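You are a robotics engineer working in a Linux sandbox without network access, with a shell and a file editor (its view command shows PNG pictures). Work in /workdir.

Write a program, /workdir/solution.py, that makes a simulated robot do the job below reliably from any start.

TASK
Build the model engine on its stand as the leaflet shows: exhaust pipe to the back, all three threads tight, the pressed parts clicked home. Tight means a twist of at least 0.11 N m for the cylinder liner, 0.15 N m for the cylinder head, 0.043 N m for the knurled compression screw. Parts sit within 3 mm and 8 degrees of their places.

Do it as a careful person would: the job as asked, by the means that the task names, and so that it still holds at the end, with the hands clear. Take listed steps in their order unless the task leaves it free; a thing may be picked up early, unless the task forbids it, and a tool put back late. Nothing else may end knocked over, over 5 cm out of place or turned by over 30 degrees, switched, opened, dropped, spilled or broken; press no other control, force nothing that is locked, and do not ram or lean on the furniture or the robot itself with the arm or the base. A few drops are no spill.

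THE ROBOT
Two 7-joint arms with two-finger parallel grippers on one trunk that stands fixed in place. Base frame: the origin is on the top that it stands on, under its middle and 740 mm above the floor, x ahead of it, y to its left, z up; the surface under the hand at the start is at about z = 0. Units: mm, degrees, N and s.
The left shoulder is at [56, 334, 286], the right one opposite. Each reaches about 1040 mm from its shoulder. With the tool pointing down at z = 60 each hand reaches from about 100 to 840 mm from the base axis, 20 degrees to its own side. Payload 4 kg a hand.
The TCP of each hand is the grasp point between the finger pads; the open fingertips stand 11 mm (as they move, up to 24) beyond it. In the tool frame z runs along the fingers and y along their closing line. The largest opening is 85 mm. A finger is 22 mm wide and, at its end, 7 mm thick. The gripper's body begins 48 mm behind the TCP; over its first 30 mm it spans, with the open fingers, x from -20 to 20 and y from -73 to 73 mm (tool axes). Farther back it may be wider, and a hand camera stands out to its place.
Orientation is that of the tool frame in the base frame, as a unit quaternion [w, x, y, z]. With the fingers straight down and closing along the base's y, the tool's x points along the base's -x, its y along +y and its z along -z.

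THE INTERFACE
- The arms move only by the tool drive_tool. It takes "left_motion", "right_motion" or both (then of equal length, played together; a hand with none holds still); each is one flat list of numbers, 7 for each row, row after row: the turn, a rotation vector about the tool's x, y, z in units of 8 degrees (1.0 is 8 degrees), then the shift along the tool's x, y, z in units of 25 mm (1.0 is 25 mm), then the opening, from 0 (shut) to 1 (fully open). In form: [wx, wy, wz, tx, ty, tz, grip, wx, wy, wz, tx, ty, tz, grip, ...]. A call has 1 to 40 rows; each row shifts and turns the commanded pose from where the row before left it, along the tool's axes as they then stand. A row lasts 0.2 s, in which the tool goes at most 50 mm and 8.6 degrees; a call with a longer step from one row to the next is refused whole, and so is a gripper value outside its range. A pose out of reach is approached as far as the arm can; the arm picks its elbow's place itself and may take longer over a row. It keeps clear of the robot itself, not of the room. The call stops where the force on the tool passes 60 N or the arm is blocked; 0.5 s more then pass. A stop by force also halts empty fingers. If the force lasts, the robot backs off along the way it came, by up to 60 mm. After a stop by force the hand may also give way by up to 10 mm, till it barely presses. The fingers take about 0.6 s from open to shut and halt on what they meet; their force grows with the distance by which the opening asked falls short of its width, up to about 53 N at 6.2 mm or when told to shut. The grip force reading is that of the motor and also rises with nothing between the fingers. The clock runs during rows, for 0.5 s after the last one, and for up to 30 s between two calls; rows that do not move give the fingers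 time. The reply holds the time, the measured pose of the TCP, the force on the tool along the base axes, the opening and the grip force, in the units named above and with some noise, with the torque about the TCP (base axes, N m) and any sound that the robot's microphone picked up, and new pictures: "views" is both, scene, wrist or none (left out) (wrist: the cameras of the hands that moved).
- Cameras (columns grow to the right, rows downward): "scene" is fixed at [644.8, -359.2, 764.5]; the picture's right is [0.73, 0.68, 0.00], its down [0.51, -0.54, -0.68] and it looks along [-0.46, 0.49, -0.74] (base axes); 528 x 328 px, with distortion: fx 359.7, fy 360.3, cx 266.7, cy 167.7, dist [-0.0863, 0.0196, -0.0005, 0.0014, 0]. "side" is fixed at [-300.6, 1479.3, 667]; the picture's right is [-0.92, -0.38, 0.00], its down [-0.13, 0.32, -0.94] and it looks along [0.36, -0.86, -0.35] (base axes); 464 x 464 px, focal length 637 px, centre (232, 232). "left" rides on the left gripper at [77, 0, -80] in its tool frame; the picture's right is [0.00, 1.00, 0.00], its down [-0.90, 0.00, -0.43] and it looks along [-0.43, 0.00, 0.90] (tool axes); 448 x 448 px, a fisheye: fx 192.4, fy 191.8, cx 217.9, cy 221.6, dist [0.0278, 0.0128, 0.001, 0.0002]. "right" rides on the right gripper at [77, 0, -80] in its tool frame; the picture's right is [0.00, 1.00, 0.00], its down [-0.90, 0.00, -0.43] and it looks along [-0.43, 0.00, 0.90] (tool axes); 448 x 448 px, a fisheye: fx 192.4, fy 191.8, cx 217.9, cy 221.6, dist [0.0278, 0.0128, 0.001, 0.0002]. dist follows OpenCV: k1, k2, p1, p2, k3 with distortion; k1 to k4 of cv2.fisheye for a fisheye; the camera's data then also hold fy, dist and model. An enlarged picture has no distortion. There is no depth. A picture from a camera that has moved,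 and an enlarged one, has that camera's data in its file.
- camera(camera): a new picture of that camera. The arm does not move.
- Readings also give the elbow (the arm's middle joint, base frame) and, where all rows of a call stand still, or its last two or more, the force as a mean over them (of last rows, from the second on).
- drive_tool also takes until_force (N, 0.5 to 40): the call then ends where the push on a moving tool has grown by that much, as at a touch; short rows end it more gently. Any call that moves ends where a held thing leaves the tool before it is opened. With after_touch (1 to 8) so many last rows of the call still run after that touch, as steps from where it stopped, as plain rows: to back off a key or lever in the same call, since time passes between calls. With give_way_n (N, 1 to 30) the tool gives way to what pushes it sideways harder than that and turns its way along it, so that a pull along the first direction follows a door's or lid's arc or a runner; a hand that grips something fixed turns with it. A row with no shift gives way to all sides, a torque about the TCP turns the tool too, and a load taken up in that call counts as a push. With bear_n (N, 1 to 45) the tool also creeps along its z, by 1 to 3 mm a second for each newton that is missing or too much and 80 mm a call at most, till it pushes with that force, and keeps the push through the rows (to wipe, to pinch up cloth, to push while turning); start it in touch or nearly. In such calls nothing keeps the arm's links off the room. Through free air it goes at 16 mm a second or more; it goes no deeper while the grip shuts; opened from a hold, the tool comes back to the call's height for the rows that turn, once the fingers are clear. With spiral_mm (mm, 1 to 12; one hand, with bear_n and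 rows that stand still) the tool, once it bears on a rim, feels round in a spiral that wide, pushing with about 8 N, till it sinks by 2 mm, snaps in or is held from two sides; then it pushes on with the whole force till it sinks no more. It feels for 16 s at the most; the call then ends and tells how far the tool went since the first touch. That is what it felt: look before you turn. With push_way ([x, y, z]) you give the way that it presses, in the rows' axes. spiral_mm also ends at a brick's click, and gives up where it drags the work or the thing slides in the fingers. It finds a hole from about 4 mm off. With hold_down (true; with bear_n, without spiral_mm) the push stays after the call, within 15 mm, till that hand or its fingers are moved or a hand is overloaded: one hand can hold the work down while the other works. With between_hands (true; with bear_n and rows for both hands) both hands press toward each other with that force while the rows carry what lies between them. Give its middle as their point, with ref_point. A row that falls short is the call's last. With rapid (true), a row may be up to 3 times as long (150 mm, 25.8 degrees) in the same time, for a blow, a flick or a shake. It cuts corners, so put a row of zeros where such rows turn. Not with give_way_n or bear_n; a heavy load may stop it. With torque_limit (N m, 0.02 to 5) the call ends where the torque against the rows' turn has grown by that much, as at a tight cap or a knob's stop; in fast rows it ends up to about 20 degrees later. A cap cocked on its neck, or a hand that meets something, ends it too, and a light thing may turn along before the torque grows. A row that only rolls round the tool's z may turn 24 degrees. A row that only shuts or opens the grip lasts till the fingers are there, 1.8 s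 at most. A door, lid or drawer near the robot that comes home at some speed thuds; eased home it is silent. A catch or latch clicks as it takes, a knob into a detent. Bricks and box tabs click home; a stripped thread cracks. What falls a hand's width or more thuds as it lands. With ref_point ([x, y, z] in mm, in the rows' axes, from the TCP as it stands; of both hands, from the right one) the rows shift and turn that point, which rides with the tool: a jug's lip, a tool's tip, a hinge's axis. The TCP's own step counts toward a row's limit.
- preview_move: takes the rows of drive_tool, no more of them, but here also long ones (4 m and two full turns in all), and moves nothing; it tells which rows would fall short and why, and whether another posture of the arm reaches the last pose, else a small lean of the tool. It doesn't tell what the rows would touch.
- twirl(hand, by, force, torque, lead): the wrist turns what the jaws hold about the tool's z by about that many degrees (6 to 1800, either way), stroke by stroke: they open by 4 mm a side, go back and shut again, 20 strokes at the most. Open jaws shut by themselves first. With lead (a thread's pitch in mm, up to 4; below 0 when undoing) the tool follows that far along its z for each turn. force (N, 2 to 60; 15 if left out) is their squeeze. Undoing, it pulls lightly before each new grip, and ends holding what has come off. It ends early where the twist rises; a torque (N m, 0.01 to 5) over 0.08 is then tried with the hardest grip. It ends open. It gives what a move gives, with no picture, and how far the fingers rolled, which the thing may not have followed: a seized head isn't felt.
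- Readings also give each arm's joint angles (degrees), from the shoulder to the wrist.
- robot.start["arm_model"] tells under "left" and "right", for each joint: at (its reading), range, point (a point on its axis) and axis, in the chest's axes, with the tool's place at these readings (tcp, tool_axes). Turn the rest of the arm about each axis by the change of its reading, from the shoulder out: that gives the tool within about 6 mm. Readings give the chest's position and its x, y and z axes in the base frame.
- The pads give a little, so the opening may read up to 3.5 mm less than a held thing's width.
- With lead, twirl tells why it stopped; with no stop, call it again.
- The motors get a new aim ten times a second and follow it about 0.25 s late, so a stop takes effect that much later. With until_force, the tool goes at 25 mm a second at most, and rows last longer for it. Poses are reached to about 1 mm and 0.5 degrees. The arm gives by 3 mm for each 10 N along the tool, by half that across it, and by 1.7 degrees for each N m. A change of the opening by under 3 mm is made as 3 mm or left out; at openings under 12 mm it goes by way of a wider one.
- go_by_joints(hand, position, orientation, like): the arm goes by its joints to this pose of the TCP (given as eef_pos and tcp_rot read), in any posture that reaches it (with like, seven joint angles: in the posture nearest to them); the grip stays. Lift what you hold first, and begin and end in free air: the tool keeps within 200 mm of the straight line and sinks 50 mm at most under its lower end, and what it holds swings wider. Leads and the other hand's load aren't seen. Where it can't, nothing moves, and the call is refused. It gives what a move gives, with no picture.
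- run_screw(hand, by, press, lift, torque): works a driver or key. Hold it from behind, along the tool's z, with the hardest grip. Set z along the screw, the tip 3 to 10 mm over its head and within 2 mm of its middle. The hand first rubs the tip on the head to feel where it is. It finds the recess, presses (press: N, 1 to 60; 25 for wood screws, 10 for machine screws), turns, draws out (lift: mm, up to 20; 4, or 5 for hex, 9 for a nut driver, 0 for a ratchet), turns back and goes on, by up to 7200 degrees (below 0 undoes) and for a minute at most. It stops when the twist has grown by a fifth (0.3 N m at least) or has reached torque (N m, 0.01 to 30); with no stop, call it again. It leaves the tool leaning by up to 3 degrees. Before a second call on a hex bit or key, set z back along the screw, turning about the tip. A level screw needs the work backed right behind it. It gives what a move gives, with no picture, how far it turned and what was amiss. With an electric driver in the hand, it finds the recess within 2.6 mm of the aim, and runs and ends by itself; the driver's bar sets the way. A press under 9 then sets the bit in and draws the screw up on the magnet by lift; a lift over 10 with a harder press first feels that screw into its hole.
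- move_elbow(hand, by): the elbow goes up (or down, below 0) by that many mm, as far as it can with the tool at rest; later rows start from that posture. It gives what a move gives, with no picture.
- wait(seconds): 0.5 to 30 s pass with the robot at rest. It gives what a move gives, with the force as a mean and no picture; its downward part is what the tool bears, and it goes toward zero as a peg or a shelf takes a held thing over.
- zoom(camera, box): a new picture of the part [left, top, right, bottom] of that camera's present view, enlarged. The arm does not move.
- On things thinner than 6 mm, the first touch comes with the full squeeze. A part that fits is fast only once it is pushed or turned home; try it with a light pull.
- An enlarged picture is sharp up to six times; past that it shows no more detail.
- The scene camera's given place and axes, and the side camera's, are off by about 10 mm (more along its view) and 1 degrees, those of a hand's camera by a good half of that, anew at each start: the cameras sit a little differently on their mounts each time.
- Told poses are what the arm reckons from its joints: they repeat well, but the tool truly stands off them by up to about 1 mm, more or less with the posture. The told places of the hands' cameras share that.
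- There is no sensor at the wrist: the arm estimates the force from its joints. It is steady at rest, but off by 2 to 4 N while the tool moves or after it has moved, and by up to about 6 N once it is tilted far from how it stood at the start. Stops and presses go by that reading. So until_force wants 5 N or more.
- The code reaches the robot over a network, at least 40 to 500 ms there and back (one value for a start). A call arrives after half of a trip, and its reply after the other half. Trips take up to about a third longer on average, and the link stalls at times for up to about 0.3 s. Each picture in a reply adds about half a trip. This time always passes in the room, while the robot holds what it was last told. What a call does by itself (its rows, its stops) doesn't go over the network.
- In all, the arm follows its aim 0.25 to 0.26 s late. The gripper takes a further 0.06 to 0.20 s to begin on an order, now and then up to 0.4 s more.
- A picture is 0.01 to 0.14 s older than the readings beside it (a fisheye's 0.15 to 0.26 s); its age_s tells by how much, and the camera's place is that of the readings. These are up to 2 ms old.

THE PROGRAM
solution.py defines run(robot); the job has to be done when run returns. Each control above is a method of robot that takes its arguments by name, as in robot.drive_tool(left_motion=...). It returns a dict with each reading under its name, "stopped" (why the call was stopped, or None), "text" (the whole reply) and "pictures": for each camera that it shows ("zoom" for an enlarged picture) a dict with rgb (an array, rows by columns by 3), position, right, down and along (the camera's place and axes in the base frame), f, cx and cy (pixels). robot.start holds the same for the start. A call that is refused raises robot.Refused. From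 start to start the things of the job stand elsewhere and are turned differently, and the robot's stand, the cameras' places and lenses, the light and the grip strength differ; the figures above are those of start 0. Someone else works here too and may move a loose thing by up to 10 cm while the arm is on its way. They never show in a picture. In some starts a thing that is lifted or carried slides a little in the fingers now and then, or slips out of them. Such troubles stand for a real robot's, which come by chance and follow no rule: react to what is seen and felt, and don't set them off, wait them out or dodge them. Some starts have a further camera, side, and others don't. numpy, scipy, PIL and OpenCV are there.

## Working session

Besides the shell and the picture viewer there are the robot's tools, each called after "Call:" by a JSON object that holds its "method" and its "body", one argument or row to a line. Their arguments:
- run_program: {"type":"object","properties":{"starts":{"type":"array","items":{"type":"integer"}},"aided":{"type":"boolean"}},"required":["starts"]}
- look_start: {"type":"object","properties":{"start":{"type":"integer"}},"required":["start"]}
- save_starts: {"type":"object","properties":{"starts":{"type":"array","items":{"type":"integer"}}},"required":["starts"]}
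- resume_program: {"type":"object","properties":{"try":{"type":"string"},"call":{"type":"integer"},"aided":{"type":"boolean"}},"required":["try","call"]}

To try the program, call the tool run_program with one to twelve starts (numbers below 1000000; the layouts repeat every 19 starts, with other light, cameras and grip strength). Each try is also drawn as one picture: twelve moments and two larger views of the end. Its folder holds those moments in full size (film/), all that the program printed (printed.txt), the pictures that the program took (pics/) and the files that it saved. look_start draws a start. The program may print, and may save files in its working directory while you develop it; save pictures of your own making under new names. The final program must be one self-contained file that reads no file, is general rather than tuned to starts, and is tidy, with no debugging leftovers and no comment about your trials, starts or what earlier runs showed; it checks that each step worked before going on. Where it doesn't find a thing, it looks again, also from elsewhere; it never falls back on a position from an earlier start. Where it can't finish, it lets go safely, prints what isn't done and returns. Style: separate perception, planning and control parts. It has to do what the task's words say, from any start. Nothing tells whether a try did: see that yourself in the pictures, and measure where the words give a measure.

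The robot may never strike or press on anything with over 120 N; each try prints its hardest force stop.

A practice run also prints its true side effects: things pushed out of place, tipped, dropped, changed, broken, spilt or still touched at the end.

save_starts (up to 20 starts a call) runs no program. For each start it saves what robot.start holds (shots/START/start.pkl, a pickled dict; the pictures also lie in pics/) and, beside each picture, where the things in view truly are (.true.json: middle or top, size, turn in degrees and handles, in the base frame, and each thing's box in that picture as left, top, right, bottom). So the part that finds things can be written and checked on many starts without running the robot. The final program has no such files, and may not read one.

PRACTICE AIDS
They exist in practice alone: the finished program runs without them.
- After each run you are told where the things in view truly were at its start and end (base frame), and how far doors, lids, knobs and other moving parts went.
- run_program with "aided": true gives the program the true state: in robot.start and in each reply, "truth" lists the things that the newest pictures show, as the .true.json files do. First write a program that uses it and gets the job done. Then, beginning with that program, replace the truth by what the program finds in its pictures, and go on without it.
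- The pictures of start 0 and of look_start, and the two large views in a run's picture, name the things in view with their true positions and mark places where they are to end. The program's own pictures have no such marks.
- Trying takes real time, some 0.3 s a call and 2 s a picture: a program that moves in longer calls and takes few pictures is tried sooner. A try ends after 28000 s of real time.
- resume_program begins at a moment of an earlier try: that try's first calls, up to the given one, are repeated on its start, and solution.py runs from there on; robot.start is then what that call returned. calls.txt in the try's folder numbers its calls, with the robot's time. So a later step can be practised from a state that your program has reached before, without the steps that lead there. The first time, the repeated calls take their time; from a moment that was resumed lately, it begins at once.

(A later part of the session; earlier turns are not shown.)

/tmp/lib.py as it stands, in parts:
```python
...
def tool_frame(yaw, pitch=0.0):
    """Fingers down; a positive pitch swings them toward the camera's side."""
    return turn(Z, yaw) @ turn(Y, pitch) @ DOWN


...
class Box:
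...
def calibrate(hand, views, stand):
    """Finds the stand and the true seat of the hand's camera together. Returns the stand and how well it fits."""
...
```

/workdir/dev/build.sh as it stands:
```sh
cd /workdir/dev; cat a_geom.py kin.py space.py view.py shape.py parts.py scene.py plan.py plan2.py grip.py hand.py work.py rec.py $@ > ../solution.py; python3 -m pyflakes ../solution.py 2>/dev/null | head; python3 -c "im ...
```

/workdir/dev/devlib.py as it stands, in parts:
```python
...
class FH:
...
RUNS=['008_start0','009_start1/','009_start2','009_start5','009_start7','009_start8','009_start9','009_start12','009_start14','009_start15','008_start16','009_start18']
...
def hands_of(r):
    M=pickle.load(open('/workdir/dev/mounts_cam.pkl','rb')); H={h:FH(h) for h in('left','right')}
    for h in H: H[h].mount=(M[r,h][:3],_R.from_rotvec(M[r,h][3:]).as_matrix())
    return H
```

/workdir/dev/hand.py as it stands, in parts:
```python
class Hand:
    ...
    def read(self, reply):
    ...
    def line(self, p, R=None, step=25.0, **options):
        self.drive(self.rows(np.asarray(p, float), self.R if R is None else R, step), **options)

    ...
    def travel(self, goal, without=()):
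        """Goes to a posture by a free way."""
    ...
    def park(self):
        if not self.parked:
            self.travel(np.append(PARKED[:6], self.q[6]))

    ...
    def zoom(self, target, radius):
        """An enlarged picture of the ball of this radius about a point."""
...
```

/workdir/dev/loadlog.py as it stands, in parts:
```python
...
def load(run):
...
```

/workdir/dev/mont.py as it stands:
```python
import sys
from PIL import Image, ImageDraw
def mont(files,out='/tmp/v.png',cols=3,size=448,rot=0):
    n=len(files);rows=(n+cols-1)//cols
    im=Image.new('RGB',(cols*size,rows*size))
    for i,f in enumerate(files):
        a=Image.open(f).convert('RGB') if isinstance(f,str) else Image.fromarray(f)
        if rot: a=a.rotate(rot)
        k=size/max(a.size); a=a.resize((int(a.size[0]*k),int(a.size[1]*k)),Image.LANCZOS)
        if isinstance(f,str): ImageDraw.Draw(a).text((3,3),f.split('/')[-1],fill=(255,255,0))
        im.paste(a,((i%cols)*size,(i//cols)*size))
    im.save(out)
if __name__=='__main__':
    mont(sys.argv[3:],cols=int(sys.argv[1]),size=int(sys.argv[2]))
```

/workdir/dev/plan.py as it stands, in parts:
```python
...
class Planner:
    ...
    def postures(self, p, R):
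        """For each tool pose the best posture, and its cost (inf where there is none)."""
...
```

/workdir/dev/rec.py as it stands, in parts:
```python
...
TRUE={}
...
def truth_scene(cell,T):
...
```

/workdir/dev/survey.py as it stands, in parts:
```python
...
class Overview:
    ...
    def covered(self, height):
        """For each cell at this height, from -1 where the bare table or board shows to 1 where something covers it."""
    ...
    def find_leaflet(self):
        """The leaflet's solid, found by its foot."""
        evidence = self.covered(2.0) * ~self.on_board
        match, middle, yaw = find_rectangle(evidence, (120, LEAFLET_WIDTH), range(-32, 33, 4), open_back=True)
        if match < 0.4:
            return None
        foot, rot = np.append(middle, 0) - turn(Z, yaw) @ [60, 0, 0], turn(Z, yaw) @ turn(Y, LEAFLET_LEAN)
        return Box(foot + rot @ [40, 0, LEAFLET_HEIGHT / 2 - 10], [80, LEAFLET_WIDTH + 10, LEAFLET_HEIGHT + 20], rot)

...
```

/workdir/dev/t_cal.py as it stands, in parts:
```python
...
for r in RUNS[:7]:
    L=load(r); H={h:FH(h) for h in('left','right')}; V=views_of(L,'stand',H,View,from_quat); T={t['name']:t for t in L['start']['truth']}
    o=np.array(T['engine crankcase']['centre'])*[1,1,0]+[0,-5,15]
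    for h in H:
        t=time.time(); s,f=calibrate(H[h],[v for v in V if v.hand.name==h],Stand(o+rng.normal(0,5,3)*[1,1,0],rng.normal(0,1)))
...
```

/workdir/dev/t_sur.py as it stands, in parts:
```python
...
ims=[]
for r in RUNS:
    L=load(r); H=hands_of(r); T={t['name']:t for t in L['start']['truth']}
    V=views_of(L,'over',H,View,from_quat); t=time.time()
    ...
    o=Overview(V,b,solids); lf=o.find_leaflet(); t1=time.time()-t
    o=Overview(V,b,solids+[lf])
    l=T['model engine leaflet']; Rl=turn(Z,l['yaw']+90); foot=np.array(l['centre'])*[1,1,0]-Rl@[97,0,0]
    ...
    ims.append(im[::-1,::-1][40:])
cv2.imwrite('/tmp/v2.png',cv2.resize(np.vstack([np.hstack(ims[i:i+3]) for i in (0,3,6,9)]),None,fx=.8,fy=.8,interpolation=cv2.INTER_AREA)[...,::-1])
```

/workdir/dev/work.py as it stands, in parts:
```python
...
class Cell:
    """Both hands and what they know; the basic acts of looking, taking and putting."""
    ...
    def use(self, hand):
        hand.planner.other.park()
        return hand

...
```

View /tmp/v2.png

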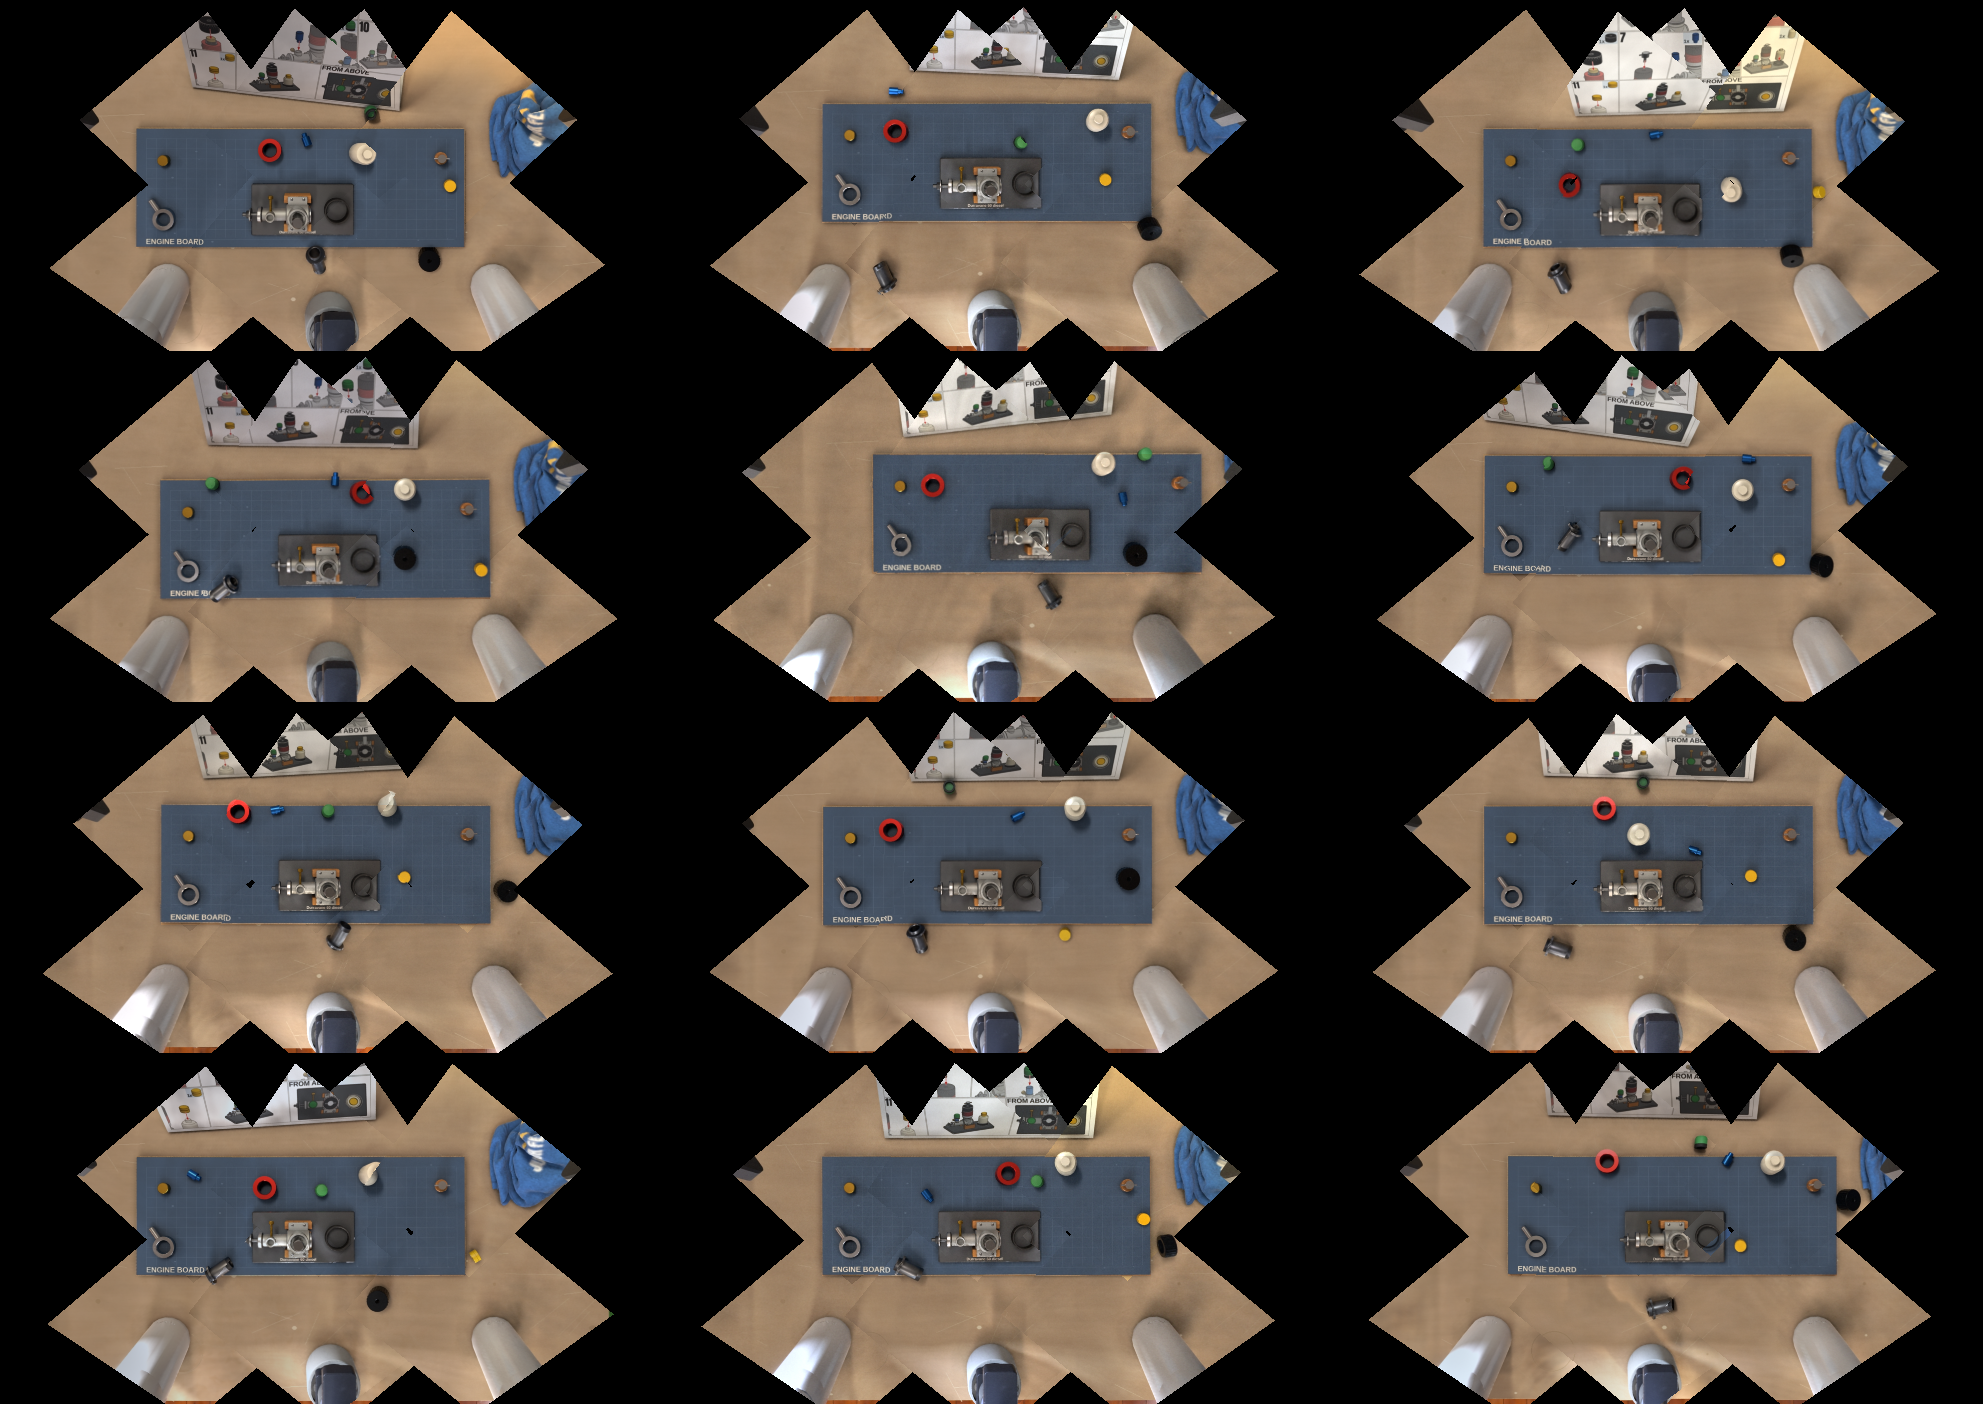

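```bash
cd /workdir/dev; cat > t2.py <<'EOF'
def main(robot):
    cell=Cell(robot); sc=cell.scene
    sc.fixed['unknown']=Box([450,0,150],[600,1400,300]); 
    for h in cell.hands: h.line(h.p+(390-h.p[2])*Z)
    for h in cell.hands: h.park()
    for h,ys in zip(cell.hands,((380,190,0),(-380,-190))):
        cell.use(h); robot.tag='over'
        for y in ys:
            R=np.array([tool_frame(yaw) for yaw in (0,10,-10,20,-20,30,-30)])
            q,cost=h.planner.postures(np.tile([390.,y,380],(len(R),1)),R); i=np.argmin(cost+np.arange(len(R))*.1); print(y,i,q[i],cost[i])
            h.travel(q[i])
            for x in (180,480): h.zoom(np.array([x,y,10.]),185)
    del sc.fixed['unknown']; truth_scene(cell,TRUE); robot.tag='stand'
    for h in cell.hands: cell.calibrate(cell.use(h))
    pickle.dump({h.name:h.mount for h in cell.hands},open('mounts.pkl','wb'))
EOF
sh build.sh t2.py
```

```text
(no output)
```

Call:
{"method": "run_program", "body": {
  "starts": [19,21,22,23,25,29,30,32,36,37],
  "aided": true
}}

```text
start 19: the program ran to its end; ended at 202 s after 51 calls; force stops 0; side effects: none; picture: runs/024_start19/film.png
truly, at the start (base frame, mm): exhaust ring middle [215.0, 337.0, 21.0], turned -55.0 degrees; finned jacket middle [341.0, 118.0, 26.0], turned 62.0 degrees; fuel tank middle [335.0, -57.0, 45.0], turned 92.0 degrees; cylinder liner middle [125.0, 27.0, 23.0], turned 166.0 degrees; contra piston middle [320.0, 330.0, 23.0], turned -90.0 degrees; cylinder head middle [123.0, -198.0, 12.0], turned -132.0 degrees; knurled compression screw middle [325.0, -220.0, 29.0], turned -90.0 degrees; intake venturi middle [362.0, 48.0, 23.0], turned -70.0 degrees; air filter middle [416.0, -82.0, 14.0], turned -53.0 degrees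; tank cap middle [271.0, -238.0, 22.0], turned 167.0 degrees; model engine leaflet middle [540.0, 59.0, 133.0], turned -97.0 degrees; engine crankcase middle [225.0, 60.0, 59.0], turned -90.0 degrees; engine board middle [265.0, 60.0, 15.0], turned -90.0 degrees; club t-shirt middle [394.0, -415.0, 35.0], its own corners (two of the hem, then the upper outer ends) [[313.0, -411.0, 2.0], [389.0, -392.0, 1.0], [410.0, -513.0, 1.0], [333.0, -342.0, 3.0]], the middle of its top edge [485.0, -468.0, 2.0], 17% lying open
truly, at the end (base frame, mm): exhaust ring middle [215.0, 337.0, 21.0], turned -55.0 degrees; finned jacket middle [341.0, 118.0, 26.0], turned 62.0 degrees; fuel tank middle [335.0, -57.0, 45.0], turned 92.0 degrees; cylinder liner middle [125.0, 27.0, 23.0], turned 166.0 degrees; contra piston middle [320.0, 330.0, 23.0], turned -90.0 degrees; cylinder head middle [123.0, -198.0, 12.0], turned -132.0 degrees; knurled compression screw middle [325.0, -220.0, 29.0], turned -90.0 degrees; intake venturi middle [362.0, 48.0, 23.0], turned -70.0 degrees; air filter middle [416.0, -82.0, 14.0], turned -53.0 degrees; tank cap middle [271.0, -238.0, 22.0], turned 167.0 degrees; engine crankcase middle [225.0, 60.0, 59.0], turned -90.0 degrees; engine board middle [265.0, 60.0, 15.0], turned -90.0 degrees; model engine leaflet middle [540.0, 59.0, 133.0], turned -97.0 degrees
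380 2 [  -8.9     2.66    0.     90.42    0.     86.92 -161.12] 0.09371550483086223
190 0 [ 22.75   6.01   0.    86.72   0.    87.26 157.23] 0.01239481687614787
0 0 [ 44.83  21.2    0.    66.76   0.    92.03 135.15] 0.0
-380 1 [  -8.8     2.7     0.     90.37    0.     86.94 -161.18] 0.09553339117110786
-190 0 [ 22.81   6.07   0.    86.65   0.    87.28 157.2 ] 0.012117151660717284
[36] calibrated left 6 [225.05  53.85  14.25] -0.03 0.59
[51] calibrated right 6 [224.47  55.06  15.09] 0.03 0.53

start 21: the program ran to its end; ended at 186 s after 51 calls; force stops 0; side effects: none; picture: runs/024_start21/film.png
truly, at the start (base frame, mm): exhaust ring middle [215.0, 287.0, 21.0], turned -55.0 degrees; finned jacket middle [274.0, 164.0, 26.0], turned 142.0 degrees; fuel tank middle [268.0, -157.0, 45.0], turned 66.0 degrees; cylinder liner middle [88.0, 184.0, 16.0], turned -147.0 degrees; contra piston middle [320.0, 280.0, 23.0], turned -90.0 degrees; cylinder head middle [132.0, -275.0, 21.0], turned -103.0 degrees; knurled compression screw middle [325.0, -270.0, 29.0], turned -90.0 degrees; intake venturi middle [372.0, -6.0, 23.0], turned -169.0 degrees; air filter middle [352.0, 147.0, 27.0], turned 124.0 degrees; tank cap middle [256.0, -333.0, 12.0], turned -47.0 degrees; model engine leaflet middle [511.0, -52.0, 133.0], turned -89.0 degrees; engine crankcase middle [225.0, 10.0, 59.0], turned -90.0 degrees; engine board middle [265.0, 10.0, 15.0], turned -90.0 degrees
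truly, at the end (base frame, mm): exhaust ring middle [215.0, 287.0, 21.0], turned -55.0 degrees; finned jacket middle [274.0, 164.0, 26.0], turned 142.0 degrees; fuel tank middle [268.0, -157.0, 45.0], turned 66.0 degrees; cylinder liner middle [88.0, 184.0, 16.0], turned -147.0 degrees; contra piston middle [320.0, 280.0, 23.0], turned -90.0 degrees; cylinder head middle [132.0, -275.0, 21.0], turned -103.0 degrees; knurled compression screw middle [325.0, -270.0, 29.0], turned -90.0 degrees; intake venturi middle [372.0, -6.0, 23.0], turned -169.0 degrees; air filter middle [352.0, 147.0, 27.0], turned 124.0 degrees; tank cap middle [256.0, -333.0, 12.0], turned -47.0 degrees; engine crankcase middle [225.0, 10.0, 59.0], turned -90.0 degrees; engine board middle [265.0, 10.0, 15.0], turned -90.0 degrees; model engine leaflet middle [511.0, -52.0, 133.0], turned -89.0 degrees
380 2 [  -8.89    2.73    0.     90.28    0.     86.99 -161.14] 0.09421932589385544
190 0 [ 22.73   6.08   0.    86.59   0.    87.34 157.24] 0.012579220603278795
0 0 [ 44.8   21.26   0.    66.62   0.    92.13 135.18] 0.0
-380 1 [  -8.81    2.75    0.     90.27    0.     86.98 -161.18] 0.09533912720142414
-190 0 [ 22.78   6.11   0.    86.56   0.    87.33 157.24] 0.012521724885674929
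[36] calibrated left 6 [224.87   3.94  14.41] 0.17 0.62
[51] calibrated right 6 [224.71   4.82  14.86] -0.03 0.5

start 22: the program ran to its end; ended at 186 s after 51 calls; force stops 0; side effects: none; picture: runs/024_start22/film.png
truly, at the start (base frame, mm): exhaust ring middle [265.0, 287.0, 21.0], turned -55.0 degrees; finned jacket middle [337.0, 206.0, 26.0], turned -77.0 degrees; fuel tank middle [383.0, -63.0, 45.0], turned 1.0 degrees; cylinder liner middle [152.0, 173.0, 16.0], turned 154.0 degrees; contra piston middle [370.0, 280.0, 23.0], turned -90.0 degrees; cylinder head middle [247.0, -175.0, 27.0], turned -64.0 degrees; knurled compression screw middle [375.0, -270.0, 29.0], turned -90.0 degrees; intake venturi middle [423.0, 223.0, 23.0], turned 154.0 degrees; air filter middle [404.0, 136.0, 27.0], turned 10.0 degrees; tank cap middle [285.0, -308.0, 22.0], turned 99.0 degrees; model engine leaflet middle [608.0, 69.0, 133.0], turned -91.0 degrees; engine crankcase middle [275.0, 10.0, 59.0], turned -90.0 degrees; engine board middle [315.0, 10.0, 15.0], turned -90.0 degrees
truly, at the end (base frame, mm): exhaust ring middle [265.0, 287.0, 21.0], turned -55.0 degrees; finned jacket middle [337.0, 206.0, 26.0], turned -77.0 degrees; fuel tank middle [383.0, -63.0, 45.0], turned 1.0 degrees; cylinder liner middle [152.0, 173.0, 16.0], turned 154.0 degrees; contra piston middle [370.0, 280.0, 23.0], turned -90.0 degrees; cylinder head middle [247.0, -175.0, 27.0], turned -64.0 degrees; knurled compression screw middle [375.0, -270.0, 29.0], turned -90.0 degrees; intake venturi middle [423.0, 223.0, 23.0], turned 154.0 degrees; air filter middle [404.0, 136.0, 27.0], turned 10.0 degrees; tank cap middle [285.0, -308.0, 22.0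], turned 99.0 degrees; engine crankcase middle [275.0, 10.0, 59.0], turned -90.0 degrees; engine board middle [315.0, 10.0, 15.0], turned -90.0 degrees; model engine leaflet middle [608.0, 69.0, 133.0], turned -91.0 degrees
380 2 [  -8.89    2.7     0.     90.34    0.01   86.95 -161.14] 0.09426049016479111
190 0 [ 22.73   6.06   0.    86.64   0.01  87.29 157.24] 0.012513220353399442
0 0 [ 44.8   21.24   0.    66.67   0.01  92.08 135.17] 0.0
-380 1 [  -8.8     2.75    0.     90.31   -0.     86.95 -161.17] 0.09511074896550004
-190 0 [ 22.79   6.1    0.    86.6   -0.    87.29 157.24] 0.012551088173513253
[36] calibrated left 6 [275.45   4.87  14.12] 0.29 0.56
[51] calibrated right 6 [275.57   3.69  15.06] -0.09 0.57

start 23: the program ran to its end; ended at 181 s after 50 calls; force stops 0; side effects: none; picture: runs/024_start23/film.png
truly, at the start (base frame, mm): exhaust ring middle [265.0, 237.0, 21.0], turned -55.0 degrees; finned jacket middle [431.0, 181.0, 26.0], turned 95.0 degrees; fuel tank middle [391.0, -248.0, 45.0], turned -86.0 degrees; cylinder liner middle [129.0, 8.0, 16.0], turned -149.0 degrees; contra piston middle [370.0, 230.0, 23.0], turned -90.0 degrees; cylinder head middle [328.0, -359.0, 27.0], turned 171.0 degrees; knurled compression screw middle [375.0, -320.0, 29.0], turned -90.0 degrees; intake venturi middle [429.0, -175.0, 23.0], turned 141.0 degrees; air filter middle [396.0, -89.0, 27.0], turned -17.0 degrees; tank cap middle [236.0, -287.0, 22.0], turned 78.0 degrees; model engine leaflet middle [597.0, -51.0, 133.0], turned -86.0 degrees; club t-shirt middle [444.0, -515.0, 35.0], its own corners (two of the hem, then the upper outer ends) [[363.0, -511.0, 2.0], [439.0, -492.0, 1.0], [460.0, -613.0, 1.0], [383.0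, -442.0, 3.0]], the middle of its top edge [535.0, -568.0, 2.0], 17% lying open; engine crankcase middle [275.0, -40.0, 59.0], turned -90.0 degrees; engine board middle [315.0, -40.0, 15.0], turned -90.0 degrees
truly, at the end (base frame, mm): exhaust ring middle [265.0, 237.0, 21.0], turned -55.0 degrees; finned jacket middle [431.0, 181.0, 26.0], turned 95.0 degrees; fuel tank middle [391.0, -248.0, 45.0], turned -86.0 degrees; cylinder liner middle [129.0, 8.0, 16.0], turned -149.0 degrees; contra piston middle [370.0, 230.0, 23.0], turned -90.0 degrees; cylinder head middle [328.0, -359.0, 27.0], turned 171.0 degrees; knurled compression screw middle [375.0, -320.0, 29.0], turned -90.0 degrees; intake venturi middle [429.0, -175.0, 23.0], turned 141.0 degrees; air filter middle [396.0, -89.0, 27.0], turned -17.0 degrees; tank cap middle [236.0, -287.0, 22.0], turned 78.0 degrees; engine crankcase middle [275.0, -40.0, 59.0], turned -90.0 degrees; engine board middle [315.0, -40.0, 15.0], turned -90.0 degrees; model engine leaflet middle [597.0, -51.0, 133.0], turned -86.0 degrees
380 2 [  -8.91    2.68    0.     90.33   -0.     86.98 -161.12] 0.09377978616771379
190 0 [ 22.73   6.03   0.    86.64   0.    87.33 157.24] 0.012542947515583294
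0 0 [ 44.8   21.22   0.    66.67   0.    92.11 135.17] 0.0
-380 1 [  -8.8     2.7     0.     90.31    0.     86.98 -161.18] 0.0954569522576796
-190 0 [ 22.81   6.07   0.    86.59   0.    87.33 157.22] 0.012270657999668266
[35] calibrated left 6 [274.5  -45.51  14.04] 0.1 0.61
[50] calibrated right 6 [275.46 -45.02  15.3 ] -0.26 0.57

start 25: the program ran to its end; ended at 178 s after 51 calls; force stops 0; side effects: none; picture: runs/024_start25/film.png
truly, at the start (base frame, mm): exhaust ring middle [265.0, 337.0, 21.0], turned -55.0 degrees; finned jacket middle [397.0, 73.0, 26.0], turned -114.0 degrees; fuel tank middle [378.0, -9.0, 45.0], turned 125.0 degrees; cylinder liner middle [180.0, 42.0, 24.0], turned -169.0 degrees; contra piston middle [370.0, 330.0, 23.0], turned -90.0 degrees; cylinder head middle [170.0, -220.0, 12.0], turned 49.0 degrees; knurled compression screw middle [375.0, -220.0, 29.0], turned -90.0 degrees; intake venturi middle [404.0, 172.0, 23.0], turned 37.0 degrees; air filter middle [412.0, 250.0, 27.0], turned 41.0 degrees; tank cap middle [321.0, -214.0, 22.0], turned 97.0 degrees; model engine leaflet middle [572.0, 30.0, 133.0], turned -94.0 degrees; engine crankcase middle [275.0, 60.0, 59.0], turned -90.0 degrees; engine board middle [315.0, 60.0, 15.0], turned -90.0 degrees; drone prop middle [441.0, 873.0, 136.0], turned 178.0 degrees; lipo pack middle [579.0, 893.0, 143.0], turned 172.0 degrees; brushless motor middle [350.0, 901.0, 150.0], turned 174.0 degrees
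truly, at the end (base frame, mm): exhaust ring middle [265.0, 337.0, 21.0], turned -55.0 degrees; finned jacket middle [397.0, 73.0, 26.0], turned -114.0 degrees; fuel tank middle [378.0, -9.0, 45.0], turned 125.0 degrees; cylinder liner middle [180.0, 42.0, 24.0], turned -169.0 degrees; contra piston middle [370.0, 330.0, 23.0], turned -90.0 degrees; cylinder head middle [170.0, -220.0, 12.0], turned 49.0 degrees; knurled compression screw middle [375.0, -220.0, 29.0], turned -90.0 degrees; intake venturi middle [404.0, 172.0, 23.0], turned 37.0 degrees; air filter middle [412.0, 250.0, 27.0], turned 41.0 degrees; tank cap middle [321.0, -214.0, 22.0], turned 97.0 degrees; engine crankcase middle [275.0, 60.0, 59.0], turned -90.0 degrees; engine board middle [315.0, 60.0, 15.0], turned -90.0 degrees; model engine leaflet middle [572.0, 30.0, 133.0], turned -94.0 degrees
380 2 [  -8.86    2.69    0.     90.37    0.     86.94 -161.16] 0.09491549509288749
190 0 [ 22.76   6.06   0.    86.66   0.    87.29 157.21] 0.012240068530554038
0 0 [ 44.82  21.25   0.    66.67   0.    92.08 135.15] 0.0
-380 1 [  -8.83    2.73    0.     90.32    0.     86.95 -161.15] 0.0945545551085639
-190 0 [ 22.78   6.08   0.    86.62   0.    87.3  157.24] 0.012588862853592602
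[36] calibrated left 6 [274.23  55.27  14.93] 0.14 0.52
[51] calibrated right 6 [275.21  53.91  14.99] 0.05 0.51

start 29: the program ran to its end; ended at 187 s after 51 calls; force stops 0; side effects: none; picture: runs/024_start29/film.png
truly, at the start (base frame, mm): exhaust ring middle [265.0, 287.0, 21.0], turned -55.0 degrees; finned jacket middle [388.0, 98.0, 26.0], turned -88.0 degrees; fuel tank middle [334.0, -188.0, 45.0], turned -179.0 degrees; cylinder liner middle [162.0, -1.0, 16.0], turned -162.0 degrees; contra piston middle [370.0, 280.0, 23.0], turned -90.0 degrees; cylinder head middle [201.0, -333.0, 20.0], turned -147.0 degrees; knurled compression screw middle [375.0, -270.0, 29.0], turned -90.0 degrees; intake venturi middle [429.0, 165.0, 23.0], turned 82.0 degrees; air filter middle [402.0, 197.0, 27.0], turned -173.0 degrees; tank cap middle [289.0, -291.0, 22.0], turned 21.0 degrees; engine crankcase middle [275.0, 10.0, 59.0], turned -90.0 degrees; model engine leaflet middle [580.0, -29.0, 133.0], turned -93.0 degrees; engine board middle [315.0, 10.0, 15.0], turned -90.0 degrees
truly, at the end (base frame, mm): exhaust ring middle [265.0, 287.0, 21.0], turned -55.0 degrees; finned jacket middle [388.0, 98.0, 26.0], turned -88.0 degrees; fuel tank middle [334.0, -188.0, 45.0], turned -179.0 degrees; cylinder liner middle [162.0, -1.0, 16.0], turned -162.0 degrees; contra piston middle [370.0, 280.0, 23.0], turned -90.0 degrees; cylinder head middle [201.0, -333.0, 20.0], turned -147.0 degrees; knurled compression screw middle [375.0, -270.0, 29.0], turned -90.0 degrees; intake venturi middle [429.0, 165.0, 23.0], turned 82.0 degrees; air filter middle [402.0, 197.0, 27.0], turned -173.0 degrees; tank cap middle [289.0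, -291.0, 22.0], turned 21.0 degrees; engine crankcase middle [275.0, 10.0, 59.0], turned -90.0 degrees; engine board middle [315.0, 10.0, 15.0], turned -90.0 degrees; model engine leaflet middle [580.0, -29.0, 133.0], turned -93.0 degrees
380 2 [  -8.83    2.7     0.     90.34    0.01   86.96 -161.17] 0.09507615075480616
190 0 [ 22.79   6.07   0.    86.63   0.01  87.31 157.21] 0.012247057739959844
0 0 [ 44.84  21.26   0.    66.64   0.01  92.1  135.16] 0.0
-380 1 [  -8.86    2.7     0.     90.33   -0.     86.97 -161.14] 0.09431646878764331
-190 0 [ 22.76   6.05   0.    86.63  -0.    87.32 157.24] 0.012517322512538967
[36] calibrated left 6 [274.54   5.12  14.51] 0.04 0.62
[51] calibrated right 6 [274.78   4.3   15.15] 0.06 0.54

start 30: the program ran to its end; ended at 182 s after 51 calls; force stops 0; side effects: none; picture: runs/024_start30/film.png
truly, at the start (base frame, mm): exhaust ring middle [265.0, 287.0, 21.0], turned -55.0 degrees; finned jacket middle [372.0, 108.0, 26.0], turned -171.0 degrees; fuel tank middle [378.0, -40.0, 45.0], turned -167.0 degrees; cylinder liner middle [158.0, 114.0, 16.0], turned 164.0 degrees; contra piston middle [370.0, 280.0, 23.0], turned -90.0 degrees; cylinder head middle [291.0, -251.0, 27.0], turned 145.0 degrees; knurled compression screw middle [375.0, -270.0, 29.0], turned -90.0 degrees; intake venturi middle [348.0, -107.0, 23.0], turned 75.0 degrees; air filter middle [412.0, 225.0, 27.0], turned 88.0 degrees; tank cap middle [197.0, -305.0, 22.0], turned 142.0 degrees; engine crankcase middle [275.0, 10.0, 59.0], turned -90.0 degrees; model engine leaflet middle [568.0, 48.0, 133.0], turned -94.0 degrees; engine board middle [315.0, 10.0, 15.0], turned -90.0 degrees
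truly, at the end (base frame, mm): exhaust ring middle [265.0, 287.0, 21.0], turned -55.0 degrees; finned jacket middle [372.0, 108.0, 26.0], turned -171.0 degrees; fuel tank middle [378.0, -40.0, 45.0], turned -167.0 degrees; cylinder liner middle [158.0, 114.0, 16.0], turned 164.0 degrees; contra piston middle [370.0, 280.0, 23.0], turned -90.0 degrees; cylinder head middle [291.0, -251.0, 27.0], turned 145.0 degrees; knurled compression screw middle [375.0, -270.0, 29.0], turned -90.0 degrees; intake venturi middle [348.0, -107.0, 23.0], turned 75.0 degrees; air filter middle [412.0, 225.0, 27.0], turned 88.0 degrees; tank cap middle [197.0, -305.0, 22.0], turned 142.0 degrees; engine crankcase middle [275.0, 10.0, 59.0], turned -90.0 degrees; engine board middle [315.0, 10.0, 15.0], turned -90.0 degrees; model engine leaflet middle [568.0, 48.0, 133.0], turned -94.0 degrees
380 2 [  -8.86    2.68    0.     90.33   -0.     86.98 -161.15] 0.09442342617884016
190 0 [ 22.78   6.04   0.    86.63  -0.    87.32 157.21] 0.012252720142469736
0 0 [ 44.85  21.23   0.    66.66  -0.    92.1  135.15] 0.0
-380 1 [  -8.84    2.68    0.     90.32    0.     87.   -161.16] 0.09499413594417075
-190 0 [ 22.79   6.05   0.    86.61   0.    87.34 157.2 ] 0.012145508062168445
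[36] calibrated left 6 [274.21   4.52  13.86] 0.11 0.51
[51] calibrated right 6 [274.77   4.73  15.32] 0.16 0.64

start 32: the program ran to its end; ended at 190 s after 51 calls; force stops 0; side effects: none; picture: runs/024_start32/film.png
truly, at the start (base frame, mm): exhaust ring middle [265.0, 287.0, 21.0], turned -55.0 degrees; finned jacket middle [427.0, 142.0, 26.0], turned -95.0 degrees; fuel tank middle [364.0, -194.0, 45.0], turned 29.0 degrees; cylinder liner middle [149.0, 183.0, 16.0], turned -123.0 degrees; contra piston middle [370.0, 280.0, 23.0], turned -90.0 degrees; cylinder head middle [168.0, -214.0, 12.0], turned 154.0 degrees; knurled compression screw middle [375.0, -270.0, 29.0], turned -90.0 degrees; intake venturi middle [397.0, -129.0, 23.0], turned -175.0 degrees; air filter middle [358.0, 166.0, 27.0], turned 62.0 degrees; tank cap middle [303.0, -337.0, 7.0], turned 138.0 degrees; model engine leaflet middle [594.0, 47.0, 133.0], turned -90.0 degrees; engine crankcase middle [275.0, 10.0, 59.0], turned -90.0 degrees; engine board middle [315.0, 10.0, 15.0], turned -90.0 degrees; club t-shirt middle [444.0, -465.0, 35.0], its own corners (two of the hem, then the upper outer ends) [[363.0, -461.0, 2.0], [439.0, -442.0, 1.0], [460.0, -563.0, 1.0], [383.0, -392.0, 3.0]], the middle of its top edge [535.0, -518.0, 2.0], 17% lying open
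truly, at the end (base frame, mm): exhaust ring middle [265.0, 287.0, 21.0], turned -55.0 degrees; finned jacket middle [427.0, 142.0, 26.0], turned -95.0 degrees; fuel tank middle [364.0, -194.0, 45.0], turned 29.0 degrees; cylinder liner middle [149.0, 183.0, 16.0], turned -123.0 degrees; contra piston middle [370.0, 280.0, 23.0], turned -90.0 degrees; cylinder head middle [168.0, -214.0, 12.0], turned 154.0 degrees; knurled compression screw middle [375.0, -270.0, 29.0], turned -90.0 degrees; intake venturi middle [397.0, -129.0, 23.0], turned -175.0 degrees; air filter middle [358.0, 166.0, 27.0], turned 62.0 degrees; tank cap middle [303.0, -337.0, 7.0], turned 138.0 degrees; engine crankcase middle [275.0, 10.0, 59.0], turned -90.0 degrees; engine board middle [315.0, 10.0, 15.0], turned -90.0 degrees; model engine leaflet middle [594.0, 47.0, 133.0], turned -90.0 degrees
380 2 [  -8.89    2.7     0.     90.32    0.     86.98 -161.14] 0.0941758401018063
190 0 [ 22.74   6.05   0.    86.62   0.    87.32 157.24] 0.012503788958340154
0 0 [ 44.81  21.24   0.    66.64  -0.    92.11 135.17] 0.0
-380 1 [  -8.82    2.73    0.     90.27    0.     86.99 -161.15] 0.09470560801632359
-190 0 [ 22.78   6.09   0.    86.58   0.    87.34 157.24] 0.012564194020958387
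[36] calibrated left 6 [274.86   4.72  15.02] 0.2 0.61
[51] calibrated right 6 [273.65   5.29  14.9 ] 0.27 0.51

start 36: the program ran to its end; ended at 195 s after 51 calls; force stops 0; side effects: none; picture: runs/024_start36/film.png
truly, at the start (base frame, mm): exhaust ring middle [265.0, 187.0, 21.0], turned -55.0 degrees; finned jacket middle [421.0, 84.0, 26.0], turned -15.0 degrees; fuel tank middle [339.0, -313.0, 45.0], turned -35.0 degrees; cylinder liner middle [287.0, 79.0, 31.0], turned -72.0 degrees; contra piston middle [370.0, 180.0, 23.0], turned -90.0 degrees; cylinder head middle [232.0, -333.0, 27.0], turned -151.0 degrees; knurled compression screw middle [375.0, -370.0, 29.0], turned -90.0 degrees; intake venturi middle [367.0, 65.0, 23.0], turned 137.0 degrees; air filter middle [386.0, -226.0, 27.0], turned -161.0 degrees; tank cap middle [177.0, -299.0, 7.0], turned 90.0 degrees; model engine leaflet middle [609.0, -52.0, 133.0], turned -90.0 degrees; engine crankcase middle [275.0, -90.0, 59.0], turned -90.0 degrees; engine board middle [315.0, -90.0, 15.0], turned -90.0 degrees; club t-shirt middle [444.0, -565.0, 35.0], its own corners (two of the hem, then the upper outer ends) [[363.0, -561.0, 2.0], [439.0, -542.0, 1.0], [460.0, -663.0, 1.0], [383.0, -492.0, 3.0]], the middle of its top edge [535.0, -618.0, 2.0], 17% lying open
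truly, at the end (base frame, mm): exhaust ring middle [265.0, 187.0, 21.0], turned -55.0 degrees; finned jacket middle [421.0, 84.0, 26.0], turned -15.0 degrees; fuel tank middle [339.0, -313.0, 45.0], turned -35.0 degrees; cylinder liner middle [287.0, 79.0, 31.0], turned -72.0 degrees; contra piston middle [370.0, 180.0, 23.0], turned -90.0 degrees; cylinder head middle [232.0, -333.0, 27.0], turned -151.0 degrees; knurled compression screw middle [375.0, -370.0, 29.0], turned -90.0 degrees; intake venturi middle [367.0, 65.0, 23.0], turned 137.0 degrees; air filter middle [386.0, -226.0, 27.0], turned -161.0 degrees; tank cap middle [177.0, -299.0, 7.0], turned 90.0 degrees; engine crankcase middle [275.0, -90.0, 59.0], turned -90.0 degrees; engine board middle [315.0, -90.0, 15.0], turned -90.0 degrees; model engine leaflet middle [609.0, -52.0, 133.0], turned -90.0 degrees
380 2 [  -8.86    2.69    0.     90.39   -0.     86.93 -161.15] 0.09466228787891083
190 0 [ 22.77   6.05   0.    86.68  -0.    87.27 157.22] 0.0122734799845927
0 0 [ 44.83  21.25   0.    66.7   -0.    92.06 135.15] 0.0
-380 1 [  -8.84    2.73    0.     90.33    0.01   86.94 -161.15] 0.09446395310795538
-190 0 [ 22.76   6.08   0.    86.63   0.01  87.29 157.25] 0.012673312626499079
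[36] calibrated left 6 [274.16 -95.12  14.39] 0.09 0.61
[51] calibrated right 6 [275.06 -95.21  16.64] -0.01 0.61

start 37: the program ran to its end; ended at 180 s after 51 calls; force stops 0; side effects: none; picture: runs/024_start37/film.png
truly, at the start (base frame, mm): exhaust ring middle [265.0, 237.0, 21.0], turned -55.0 degrees; finned jacket middle [421.0, 89.0, 26.0], turned 147.0 degrees; fuel tank middle [416.0, -236.0, 45.0], turned 32.0 degrees; cylinder liner middle [134.0, -15.0, 16.0], turned 130.0 degrees; contra piston middle [370.0, 230.0, 23.0], turned -90.0 degrees; cylinder head middle [346.0, -390.0, 19.0], turned -108.0 degrees; knurled compression screw middle [375.0, -320.0, 29.0], turned -90.0 degrees; intake venturi middle [427.0, -153.0, 23.0], turned -121.0 degrees; air filter middle [462.0, -98.0, 12.0], turned 85.0 degrees; tank cap middle [257.0, -176.0, 22.0], turned 121.0 degrees; model engine leaflet middle [610.0, -2.0, 133.0], turned -91.0 degrees; club t-shirt middle [444.0, -515.0, 35.0], its own corners (two of the hem, then the upper outer ends) [[363.0, -511.0, 2.0], [439.0, -492.0, 1.0], [460.0, -613.0, 1.0], [383.0, -442.0, 3.0]], the middle of its top edge [535.0, -568.0, 2.0], 17% lying open; engine crankcase middle [275.0, -40.0, 59.0], turned -90.0 degrees; engine board middle [315.0, -40.0, 15.0], turned -90.0 degrees
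truly, at the end (base frame, mm): exhaust ring middle [265.0, 237.0, 21.0], turned -55.0 degrees; finned jacket middle [421.0, 89.0, 26.0], turned 147.0 degrees; fuel tank middle [416.0, -236.0, 45.0], turned 32.0 degrees; cylinder liner middle [134.0, -15.0, 16.0], turned 130.0 degrees; contra piston middle [370.0, 230.0, 23.0], turned -90.0 degrees; cylinder head middle [346.0, -390.0, 19.0], turned -108.0 degrees; knurled compression screw middle [375.0, -320.0, 29.0], turned -90.0 degrees; intake venturi middle [427.0, -153.0, 23.0], turned -121.0 degrees; air filter middle [462.0, -98.0, 12.0], turned 85.0 degrees; tank cap middle [257.0, -176.0, 22.0], turned 121.0 degrees; engine crankcase middle [275.0, -40.0, 59.0], turned -90.0 degrees; engine board middle [315.0, -40.0, 15.0], turned -90.0 degrees; model engine leaflet middle [610.0, -2.0, 133.0], turned -91.0 degrees
380 2 [  -8.89    2.68    0.     90.34   -0.     86.98 -161.14] 0.09424862280464523
190 0 [ 22.76   6.05   0.    86.64  -0.    87.32 157.22] 0.012287940741157867
0 0 [ 44.82  21.25   0.    66.65  -0.    92.1  135.15] 0.0
-380 1 [  -8.82    2.72    0.     90.28   -0.01   87.   -161.17] 0.09510523041542479
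-190 0 [ 22.79   6.09   0.    86.57  -0.01  87.35 157.22] 0.012367137583316727
[36] calibrated left 6 [274.94 -45.33  14.23] -0.14 0.62
[51] calibrated right 6 [274.18 -45.33  16.43] 0.04 0.6
```

```bash
cd /workdir/dev; python3 - <<'EOF'
s=open('survey.py').read()
s=s.replace("evidence = self.covered(2.0) * ~self.on_board","evidence = np.where(self.on_board, -1, self.covered(2.0))")
open('survey.py','w').write(s)
s=open('t_sur.py').read()
s=s.replace("for r in RUNS:","RUNS=['024_start%d'%i for i in (19,21,22,23,25,29,30,32,36,37)]\nfor r in RUNS:").replace("H=hands_of(r);","H={h:FH(h) for h in('left','right')}\n    for h,m in pickle.load(open('/workdir/runs/'+r+'/mounts.pkl','rb')).items(): H[h].mount=m\n   ")
s=s.replace("cv2.imwrite('/tmp/v2","ims+=[ims[0]*0]*2\ncv2.imwrite('/tmp/v2").replace("solids+[lf])","solids+[lf]*bool(lf))")
open('t_sur.py','w').write(s)
EOF
python3 t_sur.py
```

```text
024_start19 [ 1. -2.] [1. 1.] -0.5 leaf [2.72 0.49] 0.0 11.2s
    line 9 0.68/0.64  ring 4 0.27/0.26  jack 2 0.70/0.23  pist 3 0.60/0.47  head 6 0.79/0.44  scre 509 0.62/0.60  vent 0 0.94/0.49  filt 0 0.73/0.28  tank 3 0.66/0.31  cap 6 0.50/0.04  
024_start21 [1. 2.] [3. 1.] -0.5 leaf [ 1.99 -1.35] 0.0 10.9s
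    line! 87 0.61/0.62  ring! 166 0.22/0.24  jack 3 0.73/0.32  pist! 2 0.50/0.61  head 12 0.80/0.35  scre 505 0.63/0.61  vent 4 0.87/0.58  filt 2 0.87/0.37  tank 5 0.65/0.36  cap 2 0.26/0.18  
024_start22 [ 1. -2.] [3. 1.] 0.0 leaf [4.99 0.35] 0.0 11.5s
    line 13 0.79/0.61  ring! 168 0.25/0.26  jack 4 0.69/0.28  pist! 2 0.39/0.49  head 3 0.89/0.42  scre!! 508 0.62/0.65  vent 1 0.86/0.61  filt 4 0.87/0.29  tank 4 0.69/0.26  cap 7 0.35/0.05  
024_start23 [3. 0.] [1. 3.] 0.0 leaf [ 3.95 -0.94] 0.5 11.9s
    line! 11 0.61/0.67  ring! 166 0.21/0.39  jack 1 0.72/0.20  pist! 3 0.37/0.55  head 1 0.87/0.21  scre!! 168 0.61/0.62  vent 5 0.67/0.55  filt 2 0.86/0.42  tank 5 0.58/0.35  cap 5 0.39/0.03  
024_start25 [1. 0.] [1. 1.] 0.5 leaf [ 6.95 -0.06] -0.5 12.0s
    line!! 16 0.61/0.67  ring!! 166 0.20/0.32  jack 1 0.67/0.13  pist! 2 0.37/0.54  head 4 0.80/0.18  scre! 336 0.57/0.58  vent 0 0.91/0.39  filt 2 0.87/0.37  tank 5 0.62/0.37  cap 2 0.31/0.04  
024_start29 [ 1. -2.] [1. 1.] 0.0 leaf [ 2.95 -0.94] 0.0 10.7s
    line 8 0.69/0.61  ring! 6 0.27/0.30  jack 2 0.69/0.48  pist 2 0.49/0.43  head 7 0.88/0.49  scre! 510 0.64/0.64  vent 3 0.83/0.63  filt 3 0.85/0.40  tank 4 0.64/0.38  cap 3 0.47/0.16  
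024_start30 [1. 0.] [1. 1.] 0.0 leaf [2.95 3.94] -0.5 11.6s
    line!! 9 0.58/0.65  ring! 166 0.23/0.24  jack 2 0.72/0.40  pist 0 0.47/0.39  head 1 0.82/0.46  scre 433 0.61/0.61  vent 2 0.93/0.61  filt 1 0.88/0.29  tank 0 0.51/0.36  cap 3 0.58/0.12  
024_start32 [1. 0.] [1. 1.] 0.0 leaf [3. 1.] 0.0 11.1s
    line 71 0.66/0.64  ring!! 59 0.23/0.24  jack 1 0.74/0.42  pist 2 0.48/0.40  head 6 0.86/0.35  scre!! 510 0.59/0.61  vent 3 0.91/0.64  filt 0 0.86/0.40  tank 3 0.57/0.29  cap 3 0.47/0.07  
024_start36 [1. 2.] [1. 3.] 0.5 leaf [4.   2.52] -0.5 11.8s
    line 1 0.76/0.57  ring!! 60 0.21/0.26  jack 1 0.76/0.20  pist! 2 0.39/0.43  head 3 0.84/0.13  scre!! 202 0.56/0.57  vent 3 0.81/0.39  filt 2 0.83/0.11  tank 3 0.66/0.28  cap 8 0.50/0.11  
024_start37 [ 1. -2.] [1. 1.] 0.0 leaf [ 2.99 -0.65] 0.0 11.8s
    line 9 0.74/0.58  ring!! 168 0.24/0.35  jack 1 0.75/0.20  pist! 3 0.41/0.54  head 4 0.90/0.15  scre 202 0.63/0.61  vent 8 0.91/0.47  filt 2 0.77/0.35  tank 2 0.59/0.41  cap 4 0.35/0.04  
```

```bash
cd /workdir/dev; python3 mont.py 5 380 $(ls ../runs/024_start25/pics/*zoom.png | head -10)
```

```text
(no output)
```

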